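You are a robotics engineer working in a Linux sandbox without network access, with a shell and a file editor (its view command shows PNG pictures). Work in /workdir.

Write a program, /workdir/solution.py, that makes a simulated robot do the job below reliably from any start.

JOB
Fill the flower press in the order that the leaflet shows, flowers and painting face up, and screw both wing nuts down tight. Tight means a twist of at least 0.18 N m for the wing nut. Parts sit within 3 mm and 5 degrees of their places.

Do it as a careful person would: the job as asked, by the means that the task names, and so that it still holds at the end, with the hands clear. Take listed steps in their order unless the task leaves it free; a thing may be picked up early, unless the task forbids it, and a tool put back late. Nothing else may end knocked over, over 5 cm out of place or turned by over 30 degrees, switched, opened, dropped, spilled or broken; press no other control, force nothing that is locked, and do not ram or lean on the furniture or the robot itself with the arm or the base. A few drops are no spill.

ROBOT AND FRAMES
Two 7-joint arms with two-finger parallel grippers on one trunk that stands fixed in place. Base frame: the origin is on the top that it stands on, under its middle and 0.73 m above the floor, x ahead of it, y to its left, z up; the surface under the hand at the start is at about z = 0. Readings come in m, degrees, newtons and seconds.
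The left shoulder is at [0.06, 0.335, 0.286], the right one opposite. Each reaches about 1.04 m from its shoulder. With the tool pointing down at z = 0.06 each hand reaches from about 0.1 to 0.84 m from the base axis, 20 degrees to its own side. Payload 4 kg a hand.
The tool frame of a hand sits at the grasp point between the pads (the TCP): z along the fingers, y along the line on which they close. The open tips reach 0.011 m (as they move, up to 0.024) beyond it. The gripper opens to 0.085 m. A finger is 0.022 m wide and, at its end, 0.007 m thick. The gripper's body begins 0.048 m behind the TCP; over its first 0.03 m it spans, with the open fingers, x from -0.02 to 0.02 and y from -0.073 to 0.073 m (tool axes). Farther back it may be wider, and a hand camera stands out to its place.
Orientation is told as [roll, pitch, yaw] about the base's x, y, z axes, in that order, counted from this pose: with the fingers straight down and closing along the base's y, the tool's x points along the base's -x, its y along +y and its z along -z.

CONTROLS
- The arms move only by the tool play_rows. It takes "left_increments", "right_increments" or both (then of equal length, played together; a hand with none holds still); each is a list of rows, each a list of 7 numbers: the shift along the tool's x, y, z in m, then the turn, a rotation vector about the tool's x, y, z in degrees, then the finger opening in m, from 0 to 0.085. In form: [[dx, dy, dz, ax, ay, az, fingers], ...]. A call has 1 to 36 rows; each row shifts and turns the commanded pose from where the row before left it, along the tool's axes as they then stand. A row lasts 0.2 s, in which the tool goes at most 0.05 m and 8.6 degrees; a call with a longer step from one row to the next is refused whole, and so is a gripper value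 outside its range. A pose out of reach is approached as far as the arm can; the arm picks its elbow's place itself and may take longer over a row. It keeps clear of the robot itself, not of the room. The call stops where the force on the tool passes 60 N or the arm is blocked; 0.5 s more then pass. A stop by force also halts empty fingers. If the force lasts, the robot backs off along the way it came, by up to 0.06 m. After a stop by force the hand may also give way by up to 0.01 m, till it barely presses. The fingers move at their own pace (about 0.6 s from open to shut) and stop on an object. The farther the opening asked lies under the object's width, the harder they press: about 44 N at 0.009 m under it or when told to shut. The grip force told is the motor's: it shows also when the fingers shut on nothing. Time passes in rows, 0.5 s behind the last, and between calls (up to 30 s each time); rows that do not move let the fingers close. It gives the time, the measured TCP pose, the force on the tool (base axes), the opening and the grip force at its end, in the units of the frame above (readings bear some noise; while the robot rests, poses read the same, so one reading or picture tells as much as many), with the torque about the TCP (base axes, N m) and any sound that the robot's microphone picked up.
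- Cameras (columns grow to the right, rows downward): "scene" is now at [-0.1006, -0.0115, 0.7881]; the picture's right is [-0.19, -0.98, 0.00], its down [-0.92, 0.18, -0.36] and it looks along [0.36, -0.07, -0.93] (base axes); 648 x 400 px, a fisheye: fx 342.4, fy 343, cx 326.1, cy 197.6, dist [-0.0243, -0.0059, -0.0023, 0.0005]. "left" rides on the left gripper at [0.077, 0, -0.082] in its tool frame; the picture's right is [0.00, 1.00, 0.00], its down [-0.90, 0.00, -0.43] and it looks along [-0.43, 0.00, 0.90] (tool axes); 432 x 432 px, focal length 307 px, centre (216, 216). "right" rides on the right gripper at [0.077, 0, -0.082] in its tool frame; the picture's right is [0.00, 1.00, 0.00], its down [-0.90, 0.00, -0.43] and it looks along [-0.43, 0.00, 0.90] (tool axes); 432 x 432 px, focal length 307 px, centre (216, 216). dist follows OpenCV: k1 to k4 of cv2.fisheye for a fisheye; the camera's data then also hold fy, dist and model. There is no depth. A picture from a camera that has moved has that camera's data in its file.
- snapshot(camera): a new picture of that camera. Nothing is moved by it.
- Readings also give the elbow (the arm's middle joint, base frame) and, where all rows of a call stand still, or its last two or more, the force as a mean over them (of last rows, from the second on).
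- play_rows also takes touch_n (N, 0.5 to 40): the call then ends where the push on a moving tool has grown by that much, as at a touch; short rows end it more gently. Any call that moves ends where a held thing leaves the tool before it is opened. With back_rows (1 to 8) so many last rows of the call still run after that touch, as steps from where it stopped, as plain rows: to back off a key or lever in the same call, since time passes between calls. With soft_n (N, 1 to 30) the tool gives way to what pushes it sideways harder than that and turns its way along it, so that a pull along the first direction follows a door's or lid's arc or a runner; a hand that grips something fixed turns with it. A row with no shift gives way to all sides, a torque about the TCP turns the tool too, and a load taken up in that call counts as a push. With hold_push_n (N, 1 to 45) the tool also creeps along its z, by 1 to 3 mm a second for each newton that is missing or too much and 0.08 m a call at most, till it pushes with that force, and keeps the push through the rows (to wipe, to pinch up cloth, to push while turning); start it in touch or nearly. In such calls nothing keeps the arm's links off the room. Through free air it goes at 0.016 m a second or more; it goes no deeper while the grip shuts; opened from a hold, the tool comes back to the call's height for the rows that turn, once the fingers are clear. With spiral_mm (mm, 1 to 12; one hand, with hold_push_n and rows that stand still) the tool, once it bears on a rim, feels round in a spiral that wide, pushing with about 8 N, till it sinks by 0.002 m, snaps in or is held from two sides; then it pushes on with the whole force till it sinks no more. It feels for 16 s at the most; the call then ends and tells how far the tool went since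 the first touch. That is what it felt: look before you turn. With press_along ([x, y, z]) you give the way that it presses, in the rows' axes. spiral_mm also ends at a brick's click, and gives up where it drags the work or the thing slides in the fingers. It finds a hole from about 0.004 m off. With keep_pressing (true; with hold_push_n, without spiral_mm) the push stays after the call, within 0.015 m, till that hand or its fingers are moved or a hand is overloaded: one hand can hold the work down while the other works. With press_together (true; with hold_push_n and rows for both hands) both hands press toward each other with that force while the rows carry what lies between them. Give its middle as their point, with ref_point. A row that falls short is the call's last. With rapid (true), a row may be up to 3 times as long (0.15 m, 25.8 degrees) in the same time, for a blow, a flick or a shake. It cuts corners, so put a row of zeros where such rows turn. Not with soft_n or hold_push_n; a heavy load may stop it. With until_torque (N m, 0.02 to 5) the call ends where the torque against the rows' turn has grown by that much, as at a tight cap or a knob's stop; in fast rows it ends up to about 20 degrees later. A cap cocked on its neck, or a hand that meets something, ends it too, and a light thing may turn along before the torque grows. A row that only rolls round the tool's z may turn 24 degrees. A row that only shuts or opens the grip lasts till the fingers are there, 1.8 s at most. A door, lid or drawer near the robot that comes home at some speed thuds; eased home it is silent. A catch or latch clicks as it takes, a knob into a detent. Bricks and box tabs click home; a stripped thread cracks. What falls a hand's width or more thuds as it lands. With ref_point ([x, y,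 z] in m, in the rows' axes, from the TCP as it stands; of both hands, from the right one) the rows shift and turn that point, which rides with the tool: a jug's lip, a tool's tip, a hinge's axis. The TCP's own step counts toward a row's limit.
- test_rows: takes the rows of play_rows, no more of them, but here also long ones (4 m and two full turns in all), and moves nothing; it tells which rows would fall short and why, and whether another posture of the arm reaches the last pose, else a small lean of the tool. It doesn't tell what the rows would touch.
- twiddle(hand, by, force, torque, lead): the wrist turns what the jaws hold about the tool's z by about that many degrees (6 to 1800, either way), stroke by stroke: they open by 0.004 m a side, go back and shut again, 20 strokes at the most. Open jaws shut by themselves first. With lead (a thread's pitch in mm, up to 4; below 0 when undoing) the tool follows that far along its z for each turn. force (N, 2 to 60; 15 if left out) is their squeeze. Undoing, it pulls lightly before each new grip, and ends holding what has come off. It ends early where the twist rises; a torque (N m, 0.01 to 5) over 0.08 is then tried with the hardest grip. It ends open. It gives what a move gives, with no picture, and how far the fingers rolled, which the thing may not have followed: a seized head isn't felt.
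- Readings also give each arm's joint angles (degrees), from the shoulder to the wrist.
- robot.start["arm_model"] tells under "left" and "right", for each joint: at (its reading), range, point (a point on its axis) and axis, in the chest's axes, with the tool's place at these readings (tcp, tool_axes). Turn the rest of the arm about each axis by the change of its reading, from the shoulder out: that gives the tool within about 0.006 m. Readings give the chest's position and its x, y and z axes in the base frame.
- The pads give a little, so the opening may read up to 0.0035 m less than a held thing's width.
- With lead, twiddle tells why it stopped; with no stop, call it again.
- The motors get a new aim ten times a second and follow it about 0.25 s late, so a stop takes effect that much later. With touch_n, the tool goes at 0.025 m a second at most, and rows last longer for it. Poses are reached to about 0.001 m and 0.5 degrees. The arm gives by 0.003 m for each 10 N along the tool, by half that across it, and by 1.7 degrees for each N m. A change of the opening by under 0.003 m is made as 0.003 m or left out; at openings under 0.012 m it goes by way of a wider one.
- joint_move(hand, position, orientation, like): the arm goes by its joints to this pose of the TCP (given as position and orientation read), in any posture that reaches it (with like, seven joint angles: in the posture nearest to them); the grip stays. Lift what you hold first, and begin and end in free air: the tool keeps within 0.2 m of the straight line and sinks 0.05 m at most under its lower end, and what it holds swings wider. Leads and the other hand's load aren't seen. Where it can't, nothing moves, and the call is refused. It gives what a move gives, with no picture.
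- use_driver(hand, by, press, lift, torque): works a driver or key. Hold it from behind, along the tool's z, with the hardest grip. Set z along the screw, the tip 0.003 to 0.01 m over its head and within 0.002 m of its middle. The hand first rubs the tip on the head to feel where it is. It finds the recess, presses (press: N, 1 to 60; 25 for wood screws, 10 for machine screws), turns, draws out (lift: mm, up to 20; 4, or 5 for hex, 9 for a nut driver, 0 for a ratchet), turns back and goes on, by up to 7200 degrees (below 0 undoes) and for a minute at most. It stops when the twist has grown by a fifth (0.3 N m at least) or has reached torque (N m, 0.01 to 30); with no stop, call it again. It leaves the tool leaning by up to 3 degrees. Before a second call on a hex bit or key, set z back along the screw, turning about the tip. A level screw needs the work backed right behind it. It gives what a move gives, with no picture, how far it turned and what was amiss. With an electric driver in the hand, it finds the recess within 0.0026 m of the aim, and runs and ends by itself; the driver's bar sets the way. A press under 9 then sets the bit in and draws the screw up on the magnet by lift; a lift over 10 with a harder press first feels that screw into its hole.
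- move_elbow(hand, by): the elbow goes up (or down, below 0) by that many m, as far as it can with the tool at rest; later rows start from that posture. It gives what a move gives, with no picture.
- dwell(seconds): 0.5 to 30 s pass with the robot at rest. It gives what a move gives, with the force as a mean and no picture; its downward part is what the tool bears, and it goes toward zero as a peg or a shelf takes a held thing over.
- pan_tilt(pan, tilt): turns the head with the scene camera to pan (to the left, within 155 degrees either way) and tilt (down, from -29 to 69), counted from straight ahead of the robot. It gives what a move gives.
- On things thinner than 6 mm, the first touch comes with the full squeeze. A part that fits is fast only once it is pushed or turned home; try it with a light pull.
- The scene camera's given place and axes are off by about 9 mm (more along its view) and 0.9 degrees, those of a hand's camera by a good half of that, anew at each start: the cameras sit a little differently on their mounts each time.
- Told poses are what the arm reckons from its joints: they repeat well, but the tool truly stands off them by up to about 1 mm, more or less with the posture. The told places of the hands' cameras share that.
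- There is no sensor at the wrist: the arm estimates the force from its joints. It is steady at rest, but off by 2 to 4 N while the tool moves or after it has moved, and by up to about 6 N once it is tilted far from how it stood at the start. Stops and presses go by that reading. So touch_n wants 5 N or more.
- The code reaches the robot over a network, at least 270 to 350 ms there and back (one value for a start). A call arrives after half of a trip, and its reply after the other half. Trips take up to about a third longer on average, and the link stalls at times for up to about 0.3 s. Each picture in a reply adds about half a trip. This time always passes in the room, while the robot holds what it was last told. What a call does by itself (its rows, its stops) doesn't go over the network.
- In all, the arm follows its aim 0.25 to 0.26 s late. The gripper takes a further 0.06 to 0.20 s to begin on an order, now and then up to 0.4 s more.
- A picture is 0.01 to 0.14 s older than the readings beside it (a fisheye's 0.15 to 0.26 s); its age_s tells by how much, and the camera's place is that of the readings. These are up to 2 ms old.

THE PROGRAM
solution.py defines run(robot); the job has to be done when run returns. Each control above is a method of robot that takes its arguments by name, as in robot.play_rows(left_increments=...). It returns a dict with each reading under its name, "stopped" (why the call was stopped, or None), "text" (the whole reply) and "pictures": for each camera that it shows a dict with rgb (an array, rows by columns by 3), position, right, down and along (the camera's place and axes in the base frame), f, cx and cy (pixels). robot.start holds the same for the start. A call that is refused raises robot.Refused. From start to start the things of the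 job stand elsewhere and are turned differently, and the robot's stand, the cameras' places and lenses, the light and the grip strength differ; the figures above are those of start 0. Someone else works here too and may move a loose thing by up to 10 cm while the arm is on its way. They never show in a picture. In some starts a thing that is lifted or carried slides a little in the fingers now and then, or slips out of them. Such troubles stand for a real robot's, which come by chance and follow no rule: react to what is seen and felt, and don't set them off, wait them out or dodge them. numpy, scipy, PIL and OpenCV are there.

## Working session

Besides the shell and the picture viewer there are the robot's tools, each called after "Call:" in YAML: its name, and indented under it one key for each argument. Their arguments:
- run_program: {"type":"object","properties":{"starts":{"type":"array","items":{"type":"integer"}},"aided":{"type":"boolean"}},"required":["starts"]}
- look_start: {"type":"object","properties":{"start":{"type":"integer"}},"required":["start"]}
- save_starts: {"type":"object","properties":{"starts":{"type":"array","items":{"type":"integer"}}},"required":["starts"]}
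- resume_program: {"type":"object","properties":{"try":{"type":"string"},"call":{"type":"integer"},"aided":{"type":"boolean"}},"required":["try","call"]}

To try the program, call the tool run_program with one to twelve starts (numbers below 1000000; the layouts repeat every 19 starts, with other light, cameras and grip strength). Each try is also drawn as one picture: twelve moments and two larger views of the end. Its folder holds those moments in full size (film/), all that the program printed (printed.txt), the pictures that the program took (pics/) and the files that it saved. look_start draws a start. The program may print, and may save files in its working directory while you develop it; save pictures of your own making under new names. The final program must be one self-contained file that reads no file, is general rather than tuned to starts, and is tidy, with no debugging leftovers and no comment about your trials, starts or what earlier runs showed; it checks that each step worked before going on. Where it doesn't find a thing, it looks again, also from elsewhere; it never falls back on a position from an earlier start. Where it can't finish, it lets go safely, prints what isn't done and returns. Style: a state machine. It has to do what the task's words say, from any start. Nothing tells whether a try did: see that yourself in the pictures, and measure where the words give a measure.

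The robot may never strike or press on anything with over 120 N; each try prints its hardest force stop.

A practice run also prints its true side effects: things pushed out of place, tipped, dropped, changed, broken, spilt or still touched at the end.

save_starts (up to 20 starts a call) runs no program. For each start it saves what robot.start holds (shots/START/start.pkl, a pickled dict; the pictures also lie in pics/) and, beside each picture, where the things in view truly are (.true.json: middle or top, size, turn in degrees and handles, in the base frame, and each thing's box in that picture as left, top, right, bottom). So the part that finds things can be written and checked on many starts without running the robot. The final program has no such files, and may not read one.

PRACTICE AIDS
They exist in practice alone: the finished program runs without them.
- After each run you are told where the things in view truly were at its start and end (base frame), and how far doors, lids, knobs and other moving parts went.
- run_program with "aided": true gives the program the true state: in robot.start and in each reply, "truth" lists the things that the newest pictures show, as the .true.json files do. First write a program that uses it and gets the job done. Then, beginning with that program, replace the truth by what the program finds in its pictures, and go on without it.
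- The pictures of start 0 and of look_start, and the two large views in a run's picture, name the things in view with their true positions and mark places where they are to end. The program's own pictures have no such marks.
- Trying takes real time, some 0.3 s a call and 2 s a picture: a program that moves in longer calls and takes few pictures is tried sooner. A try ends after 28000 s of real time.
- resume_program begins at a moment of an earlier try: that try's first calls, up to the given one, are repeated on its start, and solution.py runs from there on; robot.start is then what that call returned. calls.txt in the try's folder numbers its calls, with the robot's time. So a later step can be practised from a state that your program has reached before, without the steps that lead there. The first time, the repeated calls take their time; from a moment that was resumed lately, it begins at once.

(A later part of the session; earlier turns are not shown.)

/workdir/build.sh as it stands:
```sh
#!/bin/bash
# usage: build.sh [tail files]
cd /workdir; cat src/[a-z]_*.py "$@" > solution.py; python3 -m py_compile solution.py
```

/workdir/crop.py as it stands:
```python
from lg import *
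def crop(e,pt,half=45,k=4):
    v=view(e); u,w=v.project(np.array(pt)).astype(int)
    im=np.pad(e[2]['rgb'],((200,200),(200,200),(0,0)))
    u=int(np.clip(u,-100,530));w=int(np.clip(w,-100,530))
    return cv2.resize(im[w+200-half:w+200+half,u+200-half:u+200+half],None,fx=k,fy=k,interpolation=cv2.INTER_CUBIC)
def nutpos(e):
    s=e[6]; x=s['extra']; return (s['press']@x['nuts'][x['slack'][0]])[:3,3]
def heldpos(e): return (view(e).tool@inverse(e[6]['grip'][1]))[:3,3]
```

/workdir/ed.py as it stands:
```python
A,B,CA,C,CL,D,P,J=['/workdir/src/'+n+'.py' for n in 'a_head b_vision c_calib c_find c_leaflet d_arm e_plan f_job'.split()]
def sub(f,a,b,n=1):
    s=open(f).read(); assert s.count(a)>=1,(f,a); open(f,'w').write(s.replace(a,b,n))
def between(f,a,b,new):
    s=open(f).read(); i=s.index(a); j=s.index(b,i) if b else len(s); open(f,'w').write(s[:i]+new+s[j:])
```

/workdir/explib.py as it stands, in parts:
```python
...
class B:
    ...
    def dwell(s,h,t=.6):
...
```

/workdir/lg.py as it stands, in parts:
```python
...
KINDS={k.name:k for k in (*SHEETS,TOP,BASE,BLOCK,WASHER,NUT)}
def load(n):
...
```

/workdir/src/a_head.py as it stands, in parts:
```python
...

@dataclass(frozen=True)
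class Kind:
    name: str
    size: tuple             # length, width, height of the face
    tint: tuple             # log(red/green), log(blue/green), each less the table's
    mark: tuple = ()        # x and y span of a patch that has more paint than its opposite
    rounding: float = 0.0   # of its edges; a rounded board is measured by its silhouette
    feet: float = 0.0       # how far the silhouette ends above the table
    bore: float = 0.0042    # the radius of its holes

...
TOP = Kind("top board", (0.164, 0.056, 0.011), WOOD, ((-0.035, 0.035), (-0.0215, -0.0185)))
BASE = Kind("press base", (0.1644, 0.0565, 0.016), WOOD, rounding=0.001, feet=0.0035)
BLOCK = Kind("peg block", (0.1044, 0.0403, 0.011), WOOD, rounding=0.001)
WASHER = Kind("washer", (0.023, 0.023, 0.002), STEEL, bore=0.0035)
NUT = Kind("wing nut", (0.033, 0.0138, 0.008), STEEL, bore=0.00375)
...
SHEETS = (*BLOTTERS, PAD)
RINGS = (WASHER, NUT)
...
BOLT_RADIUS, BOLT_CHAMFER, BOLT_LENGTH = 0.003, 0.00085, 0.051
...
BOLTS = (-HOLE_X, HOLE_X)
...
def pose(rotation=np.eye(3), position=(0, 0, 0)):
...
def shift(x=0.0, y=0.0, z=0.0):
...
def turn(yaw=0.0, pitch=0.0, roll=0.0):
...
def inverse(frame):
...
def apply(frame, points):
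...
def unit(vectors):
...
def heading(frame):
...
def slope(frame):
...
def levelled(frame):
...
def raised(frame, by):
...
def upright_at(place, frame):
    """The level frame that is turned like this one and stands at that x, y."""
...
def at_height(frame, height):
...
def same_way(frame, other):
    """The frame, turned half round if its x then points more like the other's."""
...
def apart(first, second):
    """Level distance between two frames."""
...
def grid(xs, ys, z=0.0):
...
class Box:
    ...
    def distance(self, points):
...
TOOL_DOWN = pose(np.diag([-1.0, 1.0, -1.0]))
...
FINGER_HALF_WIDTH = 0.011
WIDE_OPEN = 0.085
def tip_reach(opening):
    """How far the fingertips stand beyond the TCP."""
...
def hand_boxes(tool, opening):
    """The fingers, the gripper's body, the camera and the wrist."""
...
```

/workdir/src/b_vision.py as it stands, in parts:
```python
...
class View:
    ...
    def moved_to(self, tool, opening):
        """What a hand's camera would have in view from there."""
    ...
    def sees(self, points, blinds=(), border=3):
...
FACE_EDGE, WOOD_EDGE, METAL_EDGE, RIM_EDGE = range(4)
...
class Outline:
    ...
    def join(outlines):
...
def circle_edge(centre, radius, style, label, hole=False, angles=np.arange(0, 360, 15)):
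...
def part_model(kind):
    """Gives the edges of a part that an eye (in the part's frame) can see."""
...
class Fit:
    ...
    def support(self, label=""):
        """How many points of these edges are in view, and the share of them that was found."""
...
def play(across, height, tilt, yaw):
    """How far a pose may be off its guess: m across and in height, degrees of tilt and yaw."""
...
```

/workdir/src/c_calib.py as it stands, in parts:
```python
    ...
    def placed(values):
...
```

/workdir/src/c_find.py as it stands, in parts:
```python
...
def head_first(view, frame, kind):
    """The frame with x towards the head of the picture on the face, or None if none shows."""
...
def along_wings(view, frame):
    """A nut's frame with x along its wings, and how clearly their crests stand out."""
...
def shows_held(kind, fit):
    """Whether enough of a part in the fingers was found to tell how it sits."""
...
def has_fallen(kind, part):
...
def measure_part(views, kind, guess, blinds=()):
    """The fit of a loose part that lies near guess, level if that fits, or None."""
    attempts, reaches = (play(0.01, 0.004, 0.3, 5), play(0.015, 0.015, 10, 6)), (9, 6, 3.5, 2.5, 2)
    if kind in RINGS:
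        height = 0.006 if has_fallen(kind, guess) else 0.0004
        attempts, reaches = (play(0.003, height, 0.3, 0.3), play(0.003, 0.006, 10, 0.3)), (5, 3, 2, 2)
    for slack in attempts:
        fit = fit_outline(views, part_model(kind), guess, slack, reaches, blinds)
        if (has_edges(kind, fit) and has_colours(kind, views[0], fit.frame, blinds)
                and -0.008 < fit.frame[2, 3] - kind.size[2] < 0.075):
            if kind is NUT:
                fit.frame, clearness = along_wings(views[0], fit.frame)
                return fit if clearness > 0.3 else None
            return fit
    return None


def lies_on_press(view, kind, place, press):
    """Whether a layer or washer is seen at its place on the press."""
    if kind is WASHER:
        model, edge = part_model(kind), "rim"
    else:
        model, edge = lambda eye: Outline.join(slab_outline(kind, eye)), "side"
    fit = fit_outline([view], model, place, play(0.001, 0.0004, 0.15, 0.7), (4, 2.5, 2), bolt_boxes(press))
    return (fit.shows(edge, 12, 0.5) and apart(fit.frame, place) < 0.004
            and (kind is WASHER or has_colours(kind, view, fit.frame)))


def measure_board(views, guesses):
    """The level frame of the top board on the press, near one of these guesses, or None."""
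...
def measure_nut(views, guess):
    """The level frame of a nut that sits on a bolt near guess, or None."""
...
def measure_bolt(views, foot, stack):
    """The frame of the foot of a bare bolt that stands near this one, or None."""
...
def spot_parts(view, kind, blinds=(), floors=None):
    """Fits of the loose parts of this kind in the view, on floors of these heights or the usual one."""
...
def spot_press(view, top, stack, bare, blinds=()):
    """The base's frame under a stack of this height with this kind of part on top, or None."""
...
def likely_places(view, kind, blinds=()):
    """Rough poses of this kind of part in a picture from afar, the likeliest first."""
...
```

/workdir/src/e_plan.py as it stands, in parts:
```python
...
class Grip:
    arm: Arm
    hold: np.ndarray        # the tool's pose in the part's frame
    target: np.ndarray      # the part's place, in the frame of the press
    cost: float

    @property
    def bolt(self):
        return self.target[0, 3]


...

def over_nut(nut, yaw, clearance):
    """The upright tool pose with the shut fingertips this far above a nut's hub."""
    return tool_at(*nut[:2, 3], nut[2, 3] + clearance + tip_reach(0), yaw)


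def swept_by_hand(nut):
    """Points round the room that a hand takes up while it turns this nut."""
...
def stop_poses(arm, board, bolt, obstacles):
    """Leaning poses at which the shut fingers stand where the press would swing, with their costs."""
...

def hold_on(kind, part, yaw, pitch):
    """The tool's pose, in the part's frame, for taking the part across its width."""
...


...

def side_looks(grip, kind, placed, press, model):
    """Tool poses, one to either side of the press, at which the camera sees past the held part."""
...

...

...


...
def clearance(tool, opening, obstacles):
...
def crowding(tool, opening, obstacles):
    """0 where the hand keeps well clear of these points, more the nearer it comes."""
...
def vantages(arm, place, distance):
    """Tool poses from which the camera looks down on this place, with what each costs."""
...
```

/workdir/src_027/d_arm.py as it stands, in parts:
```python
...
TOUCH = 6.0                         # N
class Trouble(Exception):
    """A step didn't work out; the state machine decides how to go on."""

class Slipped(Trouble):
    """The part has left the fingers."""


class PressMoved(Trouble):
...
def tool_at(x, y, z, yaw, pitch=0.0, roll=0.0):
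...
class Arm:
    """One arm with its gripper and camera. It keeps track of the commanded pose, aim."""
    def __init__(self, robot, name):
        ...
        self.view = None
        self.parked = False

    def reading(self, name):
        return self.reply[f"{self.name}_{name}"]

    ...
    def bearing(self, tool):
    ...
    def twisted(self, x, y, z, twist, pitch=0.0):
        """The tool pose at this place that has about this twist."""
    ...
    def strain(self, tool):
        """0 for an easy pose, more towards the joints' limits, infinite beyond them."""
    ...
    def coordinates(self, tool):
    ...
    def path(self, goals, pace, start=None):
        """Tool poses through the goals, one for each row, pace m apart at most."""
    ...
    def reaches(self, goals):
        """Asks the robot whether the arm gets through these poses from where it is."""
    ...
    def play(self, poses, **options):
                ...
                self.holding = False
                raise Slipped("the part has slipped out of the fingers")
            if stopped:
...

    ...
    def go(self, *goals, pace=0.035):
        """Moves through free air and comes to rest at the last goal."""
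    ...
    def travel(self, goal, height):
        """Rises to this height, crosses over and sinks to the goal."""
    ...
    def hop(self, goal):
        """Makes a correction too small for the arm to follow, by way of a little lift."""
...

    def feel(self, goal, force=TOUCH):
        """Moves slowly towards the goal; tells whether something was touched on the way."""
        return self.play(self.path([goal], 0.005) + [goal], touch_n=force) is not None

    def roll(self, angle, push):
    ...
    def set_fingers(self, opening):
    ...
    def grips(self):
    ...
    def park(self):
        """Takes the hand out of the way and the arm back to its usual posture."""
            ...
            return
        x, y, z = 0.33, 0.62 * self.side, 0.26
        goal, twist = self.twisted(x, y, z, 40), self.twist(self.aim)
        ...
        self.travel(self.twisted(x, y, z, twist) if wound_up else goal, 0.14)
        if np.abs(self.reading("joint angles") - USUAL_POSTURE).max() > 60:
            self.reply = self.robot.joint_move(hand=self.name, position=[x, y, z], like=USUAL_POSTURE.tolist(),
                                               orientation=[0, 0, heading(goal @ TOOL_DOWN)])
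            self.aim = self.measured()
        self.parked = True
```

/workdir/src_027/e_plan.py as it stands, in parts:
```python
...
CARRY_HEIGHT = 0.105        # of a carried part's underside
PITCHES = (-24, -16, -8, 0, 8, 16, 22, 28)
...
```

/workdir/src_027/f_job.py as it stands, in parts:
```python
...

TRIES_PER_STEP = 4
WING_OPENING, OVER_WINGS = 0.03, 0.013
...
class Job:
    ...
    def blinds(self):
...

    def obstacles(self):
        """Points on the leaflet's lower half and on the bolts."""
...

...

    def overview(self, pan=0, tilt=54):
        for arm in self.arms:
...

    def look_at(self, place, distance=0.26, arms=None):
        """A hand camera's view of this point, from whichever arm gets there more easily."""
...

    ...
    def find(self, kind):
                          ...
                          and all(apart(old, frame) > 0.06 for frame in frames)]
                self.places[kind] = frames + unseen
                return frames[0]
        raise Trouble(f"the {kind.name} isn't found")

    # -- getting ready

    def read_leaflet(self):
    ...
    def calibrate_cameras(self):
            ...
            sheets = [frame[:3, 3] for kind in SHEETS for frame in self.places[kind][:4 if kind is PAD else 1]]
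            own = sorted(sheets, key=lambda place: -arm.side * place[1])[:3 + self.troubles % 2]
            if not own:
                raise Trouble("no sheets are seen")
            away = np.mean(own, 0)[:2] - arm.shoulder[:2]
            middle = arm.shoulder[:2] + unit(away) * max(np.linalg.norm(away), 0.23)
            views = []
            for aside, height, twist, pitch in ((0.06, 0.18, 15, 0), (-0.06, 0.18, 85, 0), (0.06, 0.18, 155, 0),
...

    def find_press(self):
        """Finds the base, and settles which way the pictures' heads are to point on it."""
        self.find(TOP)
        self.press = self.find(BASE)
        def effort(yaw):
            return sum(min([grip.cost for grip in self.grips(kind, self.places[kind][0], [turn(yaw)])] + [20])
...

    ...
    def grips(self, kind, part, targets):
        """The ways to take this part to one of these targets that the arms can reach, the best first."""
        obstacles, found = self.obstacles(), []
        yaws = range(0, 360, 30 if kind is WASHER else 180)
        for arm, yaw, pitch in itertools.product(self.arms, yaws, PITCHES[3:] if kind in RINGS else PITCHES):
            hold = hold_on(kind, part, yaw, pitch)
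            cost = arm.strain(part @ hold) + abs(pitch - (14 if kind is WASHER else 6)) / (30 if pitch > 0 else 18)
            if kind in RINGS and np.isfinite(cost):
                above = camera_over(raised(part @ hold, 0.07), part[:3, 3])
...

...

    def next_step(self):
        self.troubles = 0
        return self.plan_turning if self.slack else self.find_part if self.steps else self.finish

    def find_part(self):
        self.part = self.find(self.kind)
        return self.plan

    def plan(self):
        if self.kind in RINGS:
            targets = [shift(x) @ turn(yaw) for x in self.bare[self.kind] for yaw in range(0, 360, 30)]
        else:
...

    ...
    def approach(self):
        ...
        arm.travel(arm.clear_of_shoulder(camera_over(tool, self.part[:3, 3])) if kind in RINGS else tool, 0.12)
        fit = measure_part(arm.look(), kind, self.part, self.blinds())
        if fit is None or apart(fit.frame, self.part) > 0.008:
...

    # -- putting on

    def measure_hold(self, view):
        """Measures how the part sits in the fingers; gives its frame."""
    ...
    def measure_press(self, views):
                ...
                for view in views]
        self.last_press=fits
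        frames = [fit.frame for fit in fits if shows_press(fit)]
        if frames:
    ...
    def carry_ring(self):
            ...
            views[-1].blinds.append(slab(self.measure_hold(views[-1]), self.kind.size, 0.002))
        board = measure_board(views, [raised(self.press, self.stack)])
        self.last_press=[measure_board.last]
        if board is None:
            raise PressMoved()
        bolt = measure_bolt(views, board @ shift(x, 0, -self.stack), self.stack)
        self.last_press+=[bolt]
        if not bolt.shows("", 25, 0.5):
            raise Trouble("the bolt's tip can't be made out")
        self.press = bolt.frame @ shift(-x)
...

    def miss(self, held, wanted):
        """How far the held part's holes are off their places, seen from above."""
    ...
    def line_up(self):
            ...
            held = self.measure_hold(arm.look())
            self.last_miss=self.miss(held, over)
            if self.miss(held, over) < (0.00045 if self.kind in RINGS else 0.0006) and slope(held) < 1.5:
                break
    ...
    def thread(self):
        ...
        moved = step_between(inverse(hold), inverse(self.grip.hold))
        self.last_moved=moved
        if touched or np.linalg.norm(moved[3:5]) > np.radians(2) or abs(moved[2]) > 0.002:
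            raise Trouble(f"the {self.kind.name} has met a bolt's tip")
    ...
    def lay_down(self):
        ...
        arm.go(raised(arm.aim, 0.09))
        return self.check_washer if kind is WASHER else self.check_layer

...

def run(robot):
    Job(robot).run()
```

```bash
cd /workdir && python3 - <<'E'
from ed import *
sub(C,'''def lies_on_press(''','''def triangulate(views, kind, frame, blinds=()):
    """The fit of a part that the first view shows at this frame, though at no sure height, or None."""
    eye, fits = views[0].eye, []
    for height in np.arange(0, 0.072, 0.005) + kind.size[2]:
        place = eye + (frame[:3, 3] - eye) * (height - eye[2]) / (frame[2, 3] - eye[2])
        fit = measure_part(views, kind, pose(frame[:3, :3], place), blinds)
        fits += [fit] if fit else []
    return max(fits, key=lambda fit: fit.support()[1], default=None)


def lies_on_press(''')
sub(D,'''class Slipped(Trouble):
    """The part has left the fingers."""
''','''class Lost(Trouble):
    """The part in work is neither in the fingers nor, it seems, in its place."""
''')
sub(D,'raise Slipped(','raise Lost(')
sub(D,'''    def feel(self, goal, force=TOUCH):
        """Moves slowly towards the goal; tells whether something was touched on the way."""
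        return self.play(self.path([goal], 0.005) + [goal], touch_n=force) is not None
''','''    def feel(self, goal, pace=0.005):
        """Moves slowly towards the goal; tells whether something was touched on the way."""
        return self.play(self.path([goal], pace) + [goal], touch_n=TOUCH) is not None
''')
between(P,'@dataclass\nclass Turning','def over_nut','''@dataclass
class Turning:
    arm: Arm
    end: float              # the tool's yaw at the end of each stroke
    way_out: list = None    # the other hand's way back from its stand as a stop; empty if it found none
    tight: bool = False


''')
between(P,'def hold_on','def side_looks','''def holds_on(kind, part):
    """Tool poses, in the part's frame, for taking the part across its width, with what each costs."""
    width, thickness = kind.size[1:]
    fallen = has_fallen(kind, part)
    room = 0.0 if fallen else -0.003 if kind is TOP else 0.0065      # for the fingertips, under the part
    pitches = (0,) if fallen and kind is WASHER else PITCHES[3:] if kind in RINGS else PITCHES
    best_pitch = 0 if fallen else 14 if kind is WASHER else 6
    for along, yaw, pitch in itertools.product((0, -0.025, 0.025) if fallen and kind not in RINGS else (0,),
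                                               range(0, 360, 30 if kind is WASHER else 180), pitches):
        corner = FINGER_HALF_WIDTH * np.sin(np.radians(abs(pitch)))
        depth = min({WASHER: 0.0038, NUT: 0.0055}.get(kind, thickness + 0.0025), thickness + room - corner)
        yield (abs(pitch - best_pitch) / (30 if pitch > 0 and not fallen else 18) + 20 * abs(along),
               tool_at(along, 0, -depth, yaw, pitch) @ shift(z=-tip_reach(width)))


def tips_below(kind, hold):
    """How far the fingertips stand out below a part that is held like this."""
    corners = [[x, side * kind.size[1] / 2, tip_reach(kind.size[1])]
               for x in (-FINGER_HALF_WIDTH, FINGER_HALF_WIDTH) for side in (-1, 1)]
    return max(0.0, -kind.size[2] - apply(hold, corners)[:, 2].min())


''')
between(J,'TRIES_PER_STEP','    @property\n    def kind','''TRIES_PER_STEP = 7
WING_OPENING, OVER_WINGS = 0.03, 0.013
RUNNING_PUSH, HOLDING_PUSH = 10, 44     # N
TIGHT = 0.32                # N m; well over what is asked, as the reading is rough
MOST_STROKES = 26


class Job:
    """A state machine. Each state is a method that gives the next state, or None at the end."""

    def __init__(self, robot):
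        self.robot = robot
        self.arms = (Arm(robot, "left"), Arm(robot, "right"))
        self.leaflet = None
        self.places = {}        # kind: where parts of it were last seen
        self.press = None       # the base's frame; the pictures' heads point along its x
        self.layers = []        # what lies on the base
        self.bare = {WASHER: list(BOLTS), NUT: list(BOLTS)}     # the bolts that still lack one
        self.steps = []         # the parts still to be put on
        self.part = None        # the frame of the part in work, where it was found
        self.origin = None      # and where it lay at first
        self.lost_at = None     # where it may have fallen
        self.grip = None
        self.failed_takes = []  # tool poses from which it couldn't be taken
        self.on_bolt = None     # the frame of the nut that is being screwed down, in that of the press
        self.turning, self.strokes, self.idle_torques = None, 0, [0.08]
        self.trouble, self.troubles = None, 0

    def run(self):
        state = self.read_leaflet
        while state and self.troubles < TRIES_PER_STEP + 3:
            try:
                state = state()
            except Exception as trouble:
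                print(f"{state.__name__}: {trouble}")
                self.trouble, self.troubles = trouble, self.troubles + 1
                state = self.recover
        if self.steps or not self.layers:
            print("Not done:", ", ".join(kind.name for kind in self.steps) or "the whole job")
        else:
            print("The press is filled and both wing nuts are tight.")

''')
between(J,'    def obstacles','    def overview','''    def leaflet_points(self):
        points = grid(np.arange(0, 0.3, 0.015), np.arange(-0.21, 0.211, 0.015))
        return apply(self.leaflet, points).reshape(-1, 3)

    def obstacles(self):
        """Points on the leaflet and on the bolts."""
        bolts = [[x, 0, z] for x in BOLTS for z in np.linspace(0, BOLT_LENGTH, 11)]
        return np.vstack([self.leaflet_points()] + ([] if self.press is None else [apply(self.press, bolts)]))

    def other(self, arm):
        return self.arms[arm is self.arms[0]]

    def use(self, arm):
        """Makes room for this arm."""
        self.other(arm).park()
        return arm

''')
between(J,'    def look_at','    # -- getting ready','''    def look_at(self, place, distance=0.26):
        """Has whichever free arm gets there more easily look at this point. Gives that arm, or None."""
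        obstacles = self.obstacles()
        options = sorted(((cost + 0.5 * arm.parked + np.linalg.norm(place - arm.shoulder), arm, tool)
                          for arm in self.arms for cost, tool in vantages(arm, place, distance)
                          if np.isfinite(cost) and not arm.holding), key=lambda option: option[0])
        for _, arm, tool in options:
            if not crowding(tool, WIDE_OPEN, obstacles) and self.use(arm).reaches([tool]):
                arm.opening = WIDE_OPEN
                arm.travel(tool, 0.12)
                arm.look()
                return arm
        return None

    def second_look(self, arm, place):
        """A view of the same point from a little way aside, or None."""
        for yaw, away in itertools.product((90, 270, 180, 0), (0.07, 0.04)):
            tool = shift(*levelled(arm.aim)[:3, :3] @ apply(turn(yaw), [away, 0, 0])) @ arm.aim
            if (np.isfinite(arm.strain(tool)) and not crowding(tool, arm.opening, self.obstacles())
                    and arm.view.moved_to(tool, arm.opening).sees(place[None], border=50)[0] and arm.reaches([tool])):
                arm.go(tool)
                return arm.look()
        return None

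    def loose_part(self, arm, kind, place, floors):
        """The frame of the part of this kind that the arm's camera shows nearest to this place, or None."""
        view = arm.view
        frames = sorted((fit.frame for fit in spot_parts(view, kind, self.blinds(), floors)),
                        key=lambda frame: np.linalg.norm(frame[:2, 3] - place[:2]))
        if not floors:
            self.remember(kind, frames, place)
        for frame in frames:
            if floors and (aside := self.second_look(arm, frame[:3, 3])):
                fit = triangulate([view, aside], kind, frame, self.blinds())
                frame = fit and fit.frame
            if frame is not None and kind.mark:
                frame = head_first(view, frame, kind)
            if frame is not None and not self.is_fixed(kind, frame):
                return frame
        return None

    def is_fixed(self, kind, frame):
        """Whether what was seen is just a picture on the leaflet, or on the press already."""
        if self.blinds()[0].distance(frame[None, :3, 3]) < 0.01:
            return True
        if kind in RINGS:
            return any(apart(frame, self.press @ shift(x)) < 0.006 for x in BOLTS if x not in self.bare[kind])
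        return kind is not BASE and self.press is not None and self.lost_at is None and apart(frame, self.press) < 0.03

    def remember(self, kind, frames, looked_at):
        """Notes where parts of a kind were seen; those noted far from here stay."""
        near = [*frames, shift(*looked_at)]
        self.places[kind] = frames + [old for old in self.places.get(kind, [])
                                      if all(apart(old, frame) > 0.05 for frame in near)]

    def search_places(self, kind):
        """Where to look, and on what floors: where it fell or was, where the head sees it, everywhere."""
        if self.lost_at is not None:
            yield from ((self.lost_at + [x, y, 0], ALL_FLOORS) for x, y in ROUND_ABOUT)
        yield from ((frame[:3, 3], None) for frame in list(self.places.get(kind, [])))
        landmark = BLOCK if kind in RINGS else kind
        yield from ((frame[:3, 3], None) for frame in likely_places(self.overview(), landmark, self.blinds()))
        for index, y in enumerate(np.linspace(0.68, -0.58, 8)):
            yield from ((np.array([x, y, 0.01]), ALL_FLOORS) for x in (0.12, 0.28, 0.44)[::(-1) ** index])

    def find(self, kind):
        """The frame of a loose part of this kind, measured by a hand's camera."""
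        for place, floors in self.search_places(kind):
            arm = self.look_at(place)
            frame = arm and self.loose_part(arm, kind, place, floors)
            if frame is not None:
                return frame
        raise Trouble(f"the {kind.name} isn't found")

''')
sub(J,'MOST_STROKES = 26\n','MOST_STROKES = 26\nROUND_ABOUT = ((0, 0), (0, 0.1), (0, -0.1), (-0.1, 0), (0.1, 0))\n')
sub(J,'''            own = sorted(sheets, key=lambda place: -arm.side * place[1])[:3 + self.troubles % 2]
            if not own:
                raise Trouble("no sheets are seen")
            away = np.mean(own, 0)[:2] - arm.shoulder[:2]
            middle = arm.shoulder[:2] + unit(away) * max(np.linalg.norm(away), 0.23)
''','''            if not sheets:
                self.steps = []
                raise Trouble("no sheets are seen")
            outer = max(sheets, key=lambda place: arm.side * place[1])
            own = [place for place in sheets if np.linalg.norm(place - outer) < (0.2, 0.3, 0.12)[self.troubles % 3]]
            away = np.mean(own, 0)[:2] - arm.shoulder[:2]
            middle = arm.shoulder[:2] + unit(away) * np.clip(np.linalg.norm(away), 0.23, 0.55)
''')
sub(J,'                self.places[kind] = frames\n        return self.find_press','                self.remember(kind, frames, frames[0][:3, 3])\n        return self.find_press')
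sub(J,'''        self.find(TOP)
        self.press = self.find(BASE)
''','''        self.places[TOP] = [self.find(TOP)]
        self.press = self.find(BASE)

''')
between(J,'        obstacles, found = self.obstacles(), []','            if kind in RINGS and np','''        obstacles, found = self.obstacles(), []
        for arm, (cost, hold) in itertools.product(self.arms, list(holds_on(kind, part))):
            cost += arm.strain(part @ hold) + 2 * sum(
                apart(failed, part @ hold) < 0.012 and abs(failed[:3, 1] @ (part @ hold)[:3, 1]) > 0.9
                for failed in self.failed_takes)
''')
between(J,'    def next_step','    def plan(','''    def next_step(self):
        self.origin, self.lost_at, self.failed_takes, self.troubles = None, None, [], 0
        return self.find_part if self.steps else self.finish

    def find_part(self):
        self.part = self.find(self.kind)
        if self.origin is None:
            self.origin = self.part
        return self.plan

''')
between(J,'        fit = measure_part(arm.look(), kind','    # -- putting on','''        fit = measure_part([arm.look()], kind, self.part, self.blinds())
        if fit is None or apart(fit.frame, self.part) > 0.008:
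            raise Trouble(f"the {kind.name} isn't where it was")
        if has_fallen(kind, self.part) and (aside := self.second_look(arm, fit.frame[:3, 3])):
            fit = measure_part([fit.matches[0].view, aside], kind, self.part, self.blinds()) or fit
        self.part = same_way(fit.frame, self.part)
        return self.take

    def take(self):
        arm, kind = self.grip.arm, self.kind
        width, taking = kind.size[1], self.part @ self.grip.hold
        from_above, fallen = arm.view, has_fallen(kind, self.part)
        self.failed_takes.append(taking)
        arm.go(at_height(taking, min(arm.aim[2, 3], taking[2, 3] + 0.07)), raised(taking, 0.016))
        # The fingertips reach farther as they shut. Beside a fallen part they first feel for the floor.
        growth = tip_reach(width) - tip_reach(arm.opening)
        if arm.feel(raised(taking, -growth - 0.002), pace=0.002) if fallen else arm.feel(taking):
            if arm.aim[2, 3] + growth > taking[2, 3] + 0.002:
                raise Trouble(f"a finger has met something beside the {kind.name}")
            arm.hop(at_height(taking, arm.aim[2, 3] + growth + 0.0002))
        if kind in RINGS:
            # A second view tells how deep the ring will sit in the fingers.
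            fit = fit_outline([from_above, arm.look()], part_model(kind), self.part,
                              play(0.002, 0.002, 0.3, 0.3), (5, 3, 2, 2))
            if not shows_held(kind, fit):
                raise Trouble(f"the {kind.name} isn't between the fingers")
            self.part = fit.frame
        self.grip.hold = inverse(self.part) @ arm.aim
        arm.set_fingers(0 if kind is NUT else width - 0.004)
        if not (arm.grips() and -0.0045 < arm.reading("grip_width") - width < 0.003):
            raise Trouble(f"the fingers have missed the {kind.name}")
        arm.holding, self.failed_takes = True, []
        self.remember(kind, [], self.part[:3, 3])
        arm.go(raised(arm.aim, 0.008), pace=0.008)
        return self.carry_ring if kind in RINGS else self.carry

''')
sub(J,"        self.last_press=fits\n","")
between(J,"        board = measure_board(views, [raised(self.press, self.stack)])","    def miss(",'''        board = measure_board(views, [raised(self.press, self.stack)])
        foot = None if board is None else measure_bolt(views, board @ shift(x, 0, -self.stack), self.stack)
        if foot is None:
            raise PressMoved()
        self.press = foot @ shift(-x)
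        return self.line_up

''')
sub(J,"            self.last_miss=self.miss(held, over)\n",""); sub(J,"        self.last_moved=moved\n","")
between(J,"        return self.check_washer if","def run(robot)",'''        return self.check_place

    def check_place(self):
        if not lies_on_press(self.grip.arm.look(), self.kind, self.placed(), self.press):
            raise Lost(f"the {self.kind.name} isn't seen in its place")
        return self.note_placed

    def note_placed(self):
        if self.kind is WASHER:
            self.bare[WASHER].remove(self.grip.bolt)
        else:
            self.layers.append(self.kind)
        self.steps.pop(0)
        return self.next_step

    def set_nut(self):
        """Lowers the nut till the bolt, which enters its bore a little way, bears it."""
        arm = self.grip.arm
        touched = arm.feel(raised(arm.aim, -0.011))
        nut = self.measure_hold(arm.look())
        if not (touched and nut[2, 3] - NUT.size[2] < self.press[2, 3] + BOLT_LENGTH - 0.0017):
            raise Trouble("the nut doesn't go onto the bolt")
        arm.set_fingers(NUT.size[1] + 0.014)
        self.bare[NUT].remove(self.grip.bolt)
        self.on_bolt, self.strokes = inverse(self.press) @ levelled(nut), 0
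        arm.go(raised(arm.aim, 0.04))
        return self.plan_turning

    # -- screwing down

    @property
    def nut(self):
        """The frame of the nut that is being screwed down."""
        return self.press @ self.on_bolt

    @property
    def gap(self):
        """How high that nut stands above its washer."""
        return self.on_bolt[2, 3] - NUT.size[2] - WASHER.size[2] - self.stack

    def stops(self, arm):
        """Ways for this arm to go and stand as a stop for the press, with their costs; the best first."""
        far_nut = circle_edge((-self.grip.bolt, 0, BOLT_LENGTH + 0.008), NUT.size[0] / 2, FACE_EDGE, "").point
        obstacles = np.vstack([self.leaflet_points(), swept_by_hand(self.nut), apply(self.press, far_nut)])
        poses = stop_poses(arm, raised(self.press, self.stack), self.grip.bolt, obstacles)
        for cost, tool in sorted(poses, key=lambda option: option[0]):
            way = [raised(tool, 0.03) @ shift(z=-0.08), raised(tool, 0.03), tool]
            if all(clearance(each, 0, obstacles) > 0.005 for each in arm.path(way, 0.03, arm.parking)):
                yield cost, way

    def plan_turning(self):
        """Chooses an arm, and a half turn that it can make over the nut, and goes there."""
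        options = []
        for arm in self.arms:
            stop_cost = next((cost for cost, _ in self.stops(self.other(arm))), 4)
            for twist in range(75, 200, 20):
                end = arm.bearing(over_nut(self.nut, 0, 0)) + arm.side * twist - 98
                sweep = [over_nut(self.nut, end + back, 0) for back in range(0, 196, 39)]
                cost = max(arm.strain(tool) + crowding(tool, WING_OPENING, self.leaflet_points()) for tool in sweep)
                options.append((cost + stop_cost + abs(twist - 135) / 100, arm, end, sweep))
        for cost, arm, end, sweep in sorted(options, key=lambda option: option[0]):
            if np.isfinite(cost) and self.use(arm).reaches([raised(sweep[0], 0.03)]):
                arm.opening = WING_OPENING
                arm.travel(over_nut(self.nut, end, OVER_WINGS), 0.13)
                if arm.reaches(sweep):
                    self.turning = Turning(arm, end)
                    return self.inspect_nut
        raise Trouble("no arm can turn the nut")

    def inspect_nut(self):
        """Measures the nut and the press from two sides, before and after rolling the hand back."""
        arm, bolt = self.turning.arm, self.grip.bolt
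        views = [arm.look()]
        arm.go(over_nut(self.nut, self.turning.end + 180, OVER_WINGS))
        views.append(arm.look())
        for view in views:
            view.blinds += hand_boxes(self.other(arm).aim, 0)
        nut = measure_nut(views, self.nut)
        foot = self.press @ shift(bolt) if nut is None else upright_at(nut[:2, 3], self.press)
        board = measure_board(views, [foot @ turn(yaw) @ shift(-bolt, 0, self.stack) for yaw in range(4, -40, -4)])
        if board is not None and nut is None and self.gap > 0.005 and measure_bolt(views, foot, self.stack) is not None:
            self.on_bolt = None
            self.bare[NUT].append(bolt)
            raise Lost("the nut has come off its bolt")
        if board is None or nut is None:
            raise PressMoved()
        self.press = upright_at(nut[:2, 3], board) @ shift(-bolt, 0, -self.stack)
        self.on_bolt = inverse(self.press) @ nut
        if self.turning.tight:
            return self.leave_nut
        return self.steady_press if self.turning.way_out is None else self.pinch_wings

    def steady_press(self):
        """Stands the other hand's fingers beside the far end of the press, if it can get there."""
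        arm = self.other(self.turning.arm)
        self.turning.way_out = []
        for _, way in itertools.islice(self.stops(arm), 16):
            if arm.reaches(way):
                arm.set_fingers(0)
                self.turning.way_out = [way[1], way[0], arm.parking]
                arm.go(*way[:2])
                if arm.feel(way[2]):
                    raise PressMoved()
                break
        return self.pinch_wings

    def pinch_wings(self):
        """Takes the wings just above the hub and the bolt's tip, which will bear the fingertips."""
        arm, end = self.turning.arm, self.turning.end
        yaw = end + 15 + (heading(self.nut) - end - 15) % 180
        above = 0.002 + max(0.0, self.press[2, 3] + BOLT_LENGTH - self.nut[2, 3])
        arm.go(over_nut(self.nut, yaw, OVER_WINGS), over_nut(self.nut, yaw, above))
        arm.set_fingers(0)
        if not 0.0015 < arm.reading("grip_width") < 0.008:
            raise Trouble("the fingers have missed the nut's wings")
        return self.tighten if self.gap < 0.002 else self.run_down

    @property
    def stroke_left(self):
        return (heading(self.turning.arm.aim @ TOOL_DOWN) - self.turning.end + 90) % 360 - 90

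    def run_down(self):
        """One stroke with the nut well above its washer."""
        arm = self.turning.arm
        arm.roll(0, RUNNING_PUSH)
        for step in [self.stroke_left / 2] * 2:
            self.idle_torques.append(arm.roll(step, RUNNING_PUSH))
        return self.end_stroke

    def tighten(self):
        """One stroke in steps, till the torque is there. Without a stop, a firm push holds the press."""
        arm, torques = self.turning.arm, []
        push = RUNNING_PUSH if self.turning.way_out else HOLDING_PUSH
        idle = np.clip(np.mean(self.idle_torques), 0.0, 0.15)
        arm.roll(0, push)
        while self.stroke_left > 3 and not self.turning.tight:
            step = 10 if max(torques[-2:], default=1) > 0.17 else 30
            torques.append(arm.roll(min(step, self.stroke_left), push) - idle)
            self.turning.tight = len(torques) > 2 and np.mean(torques[-3:]) > TIGHT
        if max(torques[-2:]) > 0.17:
            arm.roll(-6, push)      # lets the fingers' pads unwind
        return self.end_stroke

    def end_stroke(self):
        arm = self.turning.arm
        self.on_bolt = inverse(self.press) @ shift(*self.nut[:3, 3]) @ turn(heading(arm.aim @ TOOL_DOWN))
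        arm.roll(0, 2)
        arm.set_fingers(WING_OPENING)
        arm.go(over_nut(self.nut, heading(arm.aim @ TOOL_DOWN), OVER_WINGS))
        self.strokes += 1
        if self.strokes > MOST_STROKES and not self.turning.tight:
            self.troubles = TRIES_PER_STEP
            raise Trouble("the nut doesn't get tight")
        return self.inspect_nut

    def leave_nut(self):
        if self.gap > 0.002:
            raise Trouble("the nut has jammed above its washer")
        self.withdraw_stop()
        self.on_bolt = None
        self.steps.pop(0)
        return self.next_step

    def withdraw_stop(self):
        if self.turning and self.turning.way_out:
            arm, way = self.other(self.turning.arm), self.turning.way_out
            self.turning = None
            arm.go(*way)
        self.turning = None

    # -- troubles

    def recover(self):
        """Brings the hands up into free air and chooses how to go on."""
        if isinstance(self.trouble, Lost):
            self.lost_at = at_height(self.grip.arm.aim @ inverse(self.grip.hold), 0.02)[:3, 3]
        self.withdraw_stop()
        for arm in self.arms:
            if not arm.parked:
                arm.holding = arm.holding and arm.grips()
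                if not arm.holding:
                    arm.set_fingers(max(arm.opening, arm.reading("grip_width") + 0.012))
                arm.go(at_height(arm.aim, max(arm.aim[2, 3], 0.15)))
        if self.troubles >= TRIES_PER_STEP or not isinstance(self.trouble, (PressMoved, Lost)):
            return self.go_on
        return self.survey_press

    def survey_press(self):
        """Finds the press anew, and sees whether a lost part lies in its place after all."""
        top, lost = (self.layers or [BASE])[-1], isinstance(self.trouble, Lost)
        tops = [(top, self.stack)]
        if lost and self.kind not in RINGS:
            tops.append((self.kind, self.stack + self.kind.size[2]))
        for aside in ROUND_ABOUT[:1] if lost else ROUND_ABOUT:
            arm = self.look_at(self.press[:3, 3] + [*aside, self.stack], 0.22 if lost else 0.3)
            frames = [spot_press(arm.view, *each, self.bare[NUT], self.blinds()) for each in tops if arm]
            frames = [frame for frame in frames if frame is not None]
            if frames:
                self.press = same_way(frames[0], self.press)
                break
        if lost and arm and self.kind is not NUT and lies_on_press(arm.view, self.kind, self.placed(), self.press):
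            return self.note_placed
        return self.go_on

    def go_on(self):
        giving_up = self.troubles >= TRIES_PER_STEP
        if any(arm.holding for arm in self.arms):
            self.use(self.grip.arm)
            if giving_up or (self.kind not in RINGS and self.troubles == 3):
                return self.put_back
            return self.carry_ring if self.kind in RINGS else self.carry
        if giving_up:
            return self.finish
        if self.press is None:
            return self.calibrate_cameras if self.steps else self.read_leaflet
        return self.find_part if self.on_bolt is None else self.plan_turning

    def put_back(self):
        """Lays the held part down where it was found."""
        arm = self.grip.arm
        options = [levelled(self.origin) @ turn(yaw) @ self.grip.hold for yaw in (0, 180)]
        goal = min(options, key=arm.strain)
        if np.isfinite(arm.strain(goal)):
            arm.travel(raised(goal, 0.03), CARRY_HEIGHT + 0.03)
        arm.feel(at_height(arm.aim, (shift(z=self.kind.size[2]) @ self.grip.hold)[2, 3]))
        self.lost_at = (arm.aim @ inverse(self.grip.hold))[:3, 3]
        arm.set_fingers(self.kind.size[1] + 0.014)
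        arm.go(raised(arm.aim, 0.1))
        return self.go_on

    def finish(self):
        for arm in self.arms:
            arm.park()


''')
sub(D,'''        self.parked = False

    def reading''','''        self.parked = False
        self.parking = self.twisted(0.33, 0.62 * self.side, 0.26, 40)

    def reading''')
between(D,"        x, y, z = 0.33, 0.62","        if np.abs(self.reading","""        position, twist = self.parking[:3, 3].tolist(), self.twist(self.aim)
        wound_up = twist < 20 and self.reading("joint angles")[6] < 0
        self.travel(self.twisted(*position, twist) if wound_up else self.parking, 0.14)
""")
sub(D,"position=[x, y, z], like","position=position, like"); sub(D,"heading(goal @ TOOL_DOWN)])\n            self.aim","heading(self.parking @ TOOL_DOWN)])\n            self.aim")
E
cat > dev.py <<'E'


# ---- development tail
import pickle,time,traceback
np.set_printoptions(precision=2,suppress=True,linewidth=200)
LOG=[]; STATE=['']; LAST={}
def desc(f): return 'None' if f is None else '%s y%.1f s%.1f'%(np.round(f[:3,3]*1e3,1),heading(f),slope(f))
def sup(f): return ' '.join('%s%d/%.2f'%(l,*f.support(l)) for l in sorted({str(x) for m in f.matches for x in m.outline.label}))
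_look=Arm.look
def look(self):
    v=_look(self); LOG.append((STATE[0],self.name,dict(rgb=v.image.astype(np.uint8),right=v.told[:3,0],down=v.told[:3,1],along=v.told[:3,2],position=v.told[:3,3],f=v.told_focal[0],cx=v.centre[0],cy=v.centre[1]),self.reading('grip_width'),self.mount.copy(),self.table,snap(JOB[0]))); return v
Arm.look=look
_roll=Arm.roll
def roll(self,a,p):
    t=_roll(self,a,p); LAST.setdefault('rolls',[]).append((round(a),t)); return t
Arm.roll=roll
_fo=fit_outline
def fit_outline(*a,**k):
    LAST['fit']=f=_fo(*a,**k); return f
JOB=[None]
def snap(j):
    g=j.grip; t=j.turning
    return dict(leaflet=j.leaflet,press=j.press,stack=j.stack,layers=[k.name for k in j.layers],steps=[k.name for k in j.steps],part=j.part,grip=g and (g.arm.name,g.hold.copy(),g.target),places={k.name:v for k,v in j.places.items()},
      arms=[(a.mount,a.table,a.opening,a.holding,a.parked,a.aim) for a in j.arms],turning=t and (t.arm.name,t.end,t.way_out,t.tight),extra={k:(copy.deepcopy(v) if k!='bare' else {q.name:list(w) for q,w in v.items()}) for k,v in vars(j).items() if k in EXTRA},trouble=type(j.trouble).__name__)
EXTRA=('bare','troubles','on_bolt','strokes','idle_torques','origin','lost_at','failed_takes')
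def wrap(name):
    f=getattr(Job,name)
    def g(self,*a):
        STATE[0]=name; n0=len(LOG); LAST['rolls']=[]
        STATES.append((name,NCALL[0],snap(self)))
        try: return f(self,*a)
        except Exception as e:
            NOTES.append('!!! %s: %r'%(name,e))
            if not isinstance(e,Trouble): NOTES.append('!!! '+traceback.format_exc()[-400:].replace('\n',' | '))
            raise
        finally:
            t=max(x.reply['time'] for x in self.arms); s=''
            try:
              if name=='plan': s='%s %s %s pitch %.0f cost %.1f'%(self.kind.name,desc(self.part),self.grip.arm.name,slope(self.grip.hold),self.grip.cost)
              if name=='approach': s=desc(self.part)
              if name=='take': s='w %.4f f %.1f hold %s'%(self.grip.arm.reading('grip_width'),self.grip.arm.reading('finger_force'),desc(self.grip.hold))
              if name in('carry','carry_ring'): s='%s hold %s'%(desc(self.press),desc(self.grip.hold))
              if name in('line_up','thread','set_nut'): s='hold %s %s'%(desc(self.grip.hold),sup(LAST['fit']))
              if name=='set_nut': s='gap %.1f '%(self.gap*1e3)+s
              if name=='plan_turning': s='%s end twist %.0f'%(self.turning.arm.name,self.turning.arm.twist(self.turning.arm.aim))
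              if name=='steady_press': o=self.other(self.turning.arm); s='%s'%np.round(o.coordinates(o.aim),2) if self.turning.way_out else 'NO STOP'
              if name=='inspect_nut': s='%s gap %.1f'%(desc(self.press),self.gap*1e3)
              if name=='survey_press': s=desc(self.press)
              if name in('tighten','run_down'): s='idle %.2f %s w%.4f'%(np.mean(self.idle_torques),' '.join('%d:%.2f'%r for r in LAST['rolls']).replace('0.','.'),self.turning.arm.reading('grip_width'))
              if name=='check_place': s=sup(LAST['fit'])
            except Exception as e: s='?'+repr(e)
            NOTES.append('%.0f c%d %s [%d:%d] %s'%(t,NCALL[0],name,n0,len(LOG),s))
    g.__name__=name; setattr(Job,name,g)
CALLS=[];NOTES=[];STATES=[];NCALL=[0]
for n in 'read_leaflet calibrate_cameras find_press find_part plan approach take carry carry_ring line_up thread lay_down check_place set_nut plan_turning inspect_nut steady_press pinch_wings run_down tighten end_stroke leave_nut survey_press put_back go_on recover finish'.split():
    if hasattr(Job,n): wrap(n)
class Counted:
    def __init__(s,r): s.r=r
    def __getattr__(s,n):
        a=getattr(s.r,n)
        if callable(a) and n!='Refused':
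            def f(*x,**k):
                NCALL[0]+=1; r=a(*x,**k)
                if n!='snapshot': CALLS.append('#%d %s %s %s\n%s'%(NCALL[0],STATE[0],n,{q:(len(v) if 'increments' in q else v) for q,v in k.items()},r['text']))
                return r
            return f
        return a
RESUME=None
def restore(j,name,e):
    K={k.name:k for k in (*SHEETS,TOP,BASE,BLOCK,*RINGS)}
    j.leaflet,j.press,j.part=e['leaflet'],e['press'],e['part']; j.layers=[K[n] for n in e['layers']]
    j.steps=[K[n] for n in e['steps']]; j.places={K[n]:v for n,v in e['places'].items()}
    for a,s in zip(j.arms,e['arms']):
        a.mount,a.table,a.opening,a.holding,a.parked,_=s; a.look()
    if e['grip']: j.grip=Grip(j.arms[e['grip'][0]=='right'],e['grip'][1],e['grip'][2],0)
    for k,v in e['extra'].items(): setattr(j,k,{K[n]:w for n,w in v.items()} if k=='bare' else v)
    if e.get('turning') and 'trouble' in e: j.turning=Turning(j.arms[e['turning'][0]=='right'],*e['turning'][1:])
    j.trouble={'Lost':Lost(),'Slipped':Lost(),'PressMoved':PressMoved()}.get(e.get('trouble'),Trouble())
    j.read_leaflet=getattr(j,name)
def before(j): pass
def after(j): pass
def run(robot):
    c=Counted(robot)
    if RESUME:
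        NCALL[0]=RESUME[1]; c.start=c.dwell(seconds=.5)
    JOB[0]=j=Job(c)
    if RESUME: restore(j,RESUME[0],RESUME[2])
    try: before(j); j.run(); after(j)
    finally:
        pickle.dump((LOG,STATES),open('log.pkl','wb')); open('replies.txt','w').write('\n'.join(CALLS)); open('notes.txt','w').write('\n'.join(NOTES)+'\n')
E
cat > t34.py <<'E'
from crop import *
bad=0;n=0;neg=0;nn=0; cl=[]
for r in sorted(glob.glob('runs/027*')):
    L,S=load(r[5:])
    for i,e in enumerate(L):
        s=e[6]
        if e[0] in('check_layer','check_washer'):
            k=KINDS[s['steps'][0]]; pl=raised(levelled(s['press'])@s['grip'][2],s['stack']+k.size[2]); n+=1
            if not lies_on_press(view(e),k,pl,s['press']): print('FN',r,i,k.name)
            k2=KINDS[s['steps'][1]]
            if k2 not in RINGS and lies_on_press(view(e),k2,raised(pl,k2.size[2]),s['press']): print('FP',r,i,k2.name)
            if k is TOP and any(lies_on_press(view(e),WASHER,pl@shift(x,0,.002),s['press']) for x in BOLTS): print('FP washer')
        if e[0] in('approach','find_part') and s['steps'][0]=='wing nut':
            for f in spot_parts(view(e),NUT): 
                b=min(spot_parts(view(e),BLOCK),key=lambda b:apart(b.frame,f.frame))
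                cl.append('%.2f/%d'%(along_wings(view(e),f.frame)[1],(heading(f.frame)-heading(b.frame)+90)%180-90))
        if e[0]=='approach' and s['steps'][0]=='washer': cl.append('w%.2f'%along_wings(view(e),raised(s['part'],0))[1])
print(n,*cl)
E
./build.sh dev.py; python3 t34.py
```

```text
51 w0.83 w0.25 w0.24 w0.23 w0.29 0.75/0 0.75/0 0.70/0 0.73/0 0.69/0 0.73/0 w0.25 w0.27 0.78/0 0.67/0 0.73/0 0.76/0 w0.22 w0.21 0.69/0 0.75/0 0.73/0 0.67/0
```

```bash
cd /workdir && python3 - <<'E'
from ed import *
sub(C,'clearness > 0.3','clearness > 0.45')
E
cat > x8.py <<'E'

def run(robot):
    c=Counted(robot); JOB[0]=j=Job(c); j.read_leaflet()
    T=robot.snapshot(camera='scene')['truth']; T=T['things'] if isinstance(T,dict) else T
    t=[t for t in T if t['name']=='flower press base'][0]
    j.press=shift(*t['centre'][:2],.016)@turn(t['yaw']); j.layers=j.steps[:9]; j.steps=[NUT]
    _r=Arm.reaches; why=[]
    def reaches(self,goals):
        ok=_r(self,goals)
        if not ok: why.append([l for l in CALLS[-1].split('\n') if 'short' in l or 'row' in l][-1][:0]+CALLS[-1].split('\n',1)[1][:400])
        return ok
    Arm.reaches=reaches; W=open('why.txt','w')
    for b in BOLTS:
        j.grip=Grip(j.arms[0],np.eye(4),shift(b),0); j.on_bolt=shift(b,0,.049); why.clear(); o=''
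        try:
            j.plan_turning(); a=j.turning.arm; h=j.other(a); o+='%s n%d'%(a.name[0],len(why))
            a.go(over_nut(j.nut,j.turning.end+180,OVER_WINGS)); j.steady_press()
            o+=' %s n%d'%(np.round(h.coordinates(h.aim)[3:]).astype(int) if j.turning.way_out else 'NONE',len(why))
            robot.snapshot(camera='scene')
            a.go(over_nut(j.nut,j.turning.end+180,0.002),over_nut(j.nut,j.turning.end,0.002),over_nut(j.nut,j.turning.end,OVER_WINGS)); o+=' swept F%.0f'%np.abs(h.reading('force')).max()
            j.withdraw_stop(); j.finish()
        except Exception as e:
            o+=' !!%r'%e; j.trouble=Trouble(); j.recover(); j.finish()
        print(o); W.write('\n'.join(why)+'\n=====\n')
    open('replies.txt','w').write('\n'.join(CALLS)); open('notes.txt','w').write('\n'.join(NOTES)+'\n')
E
./build.sh dev.py x8.py
```

```text
(no output)
```

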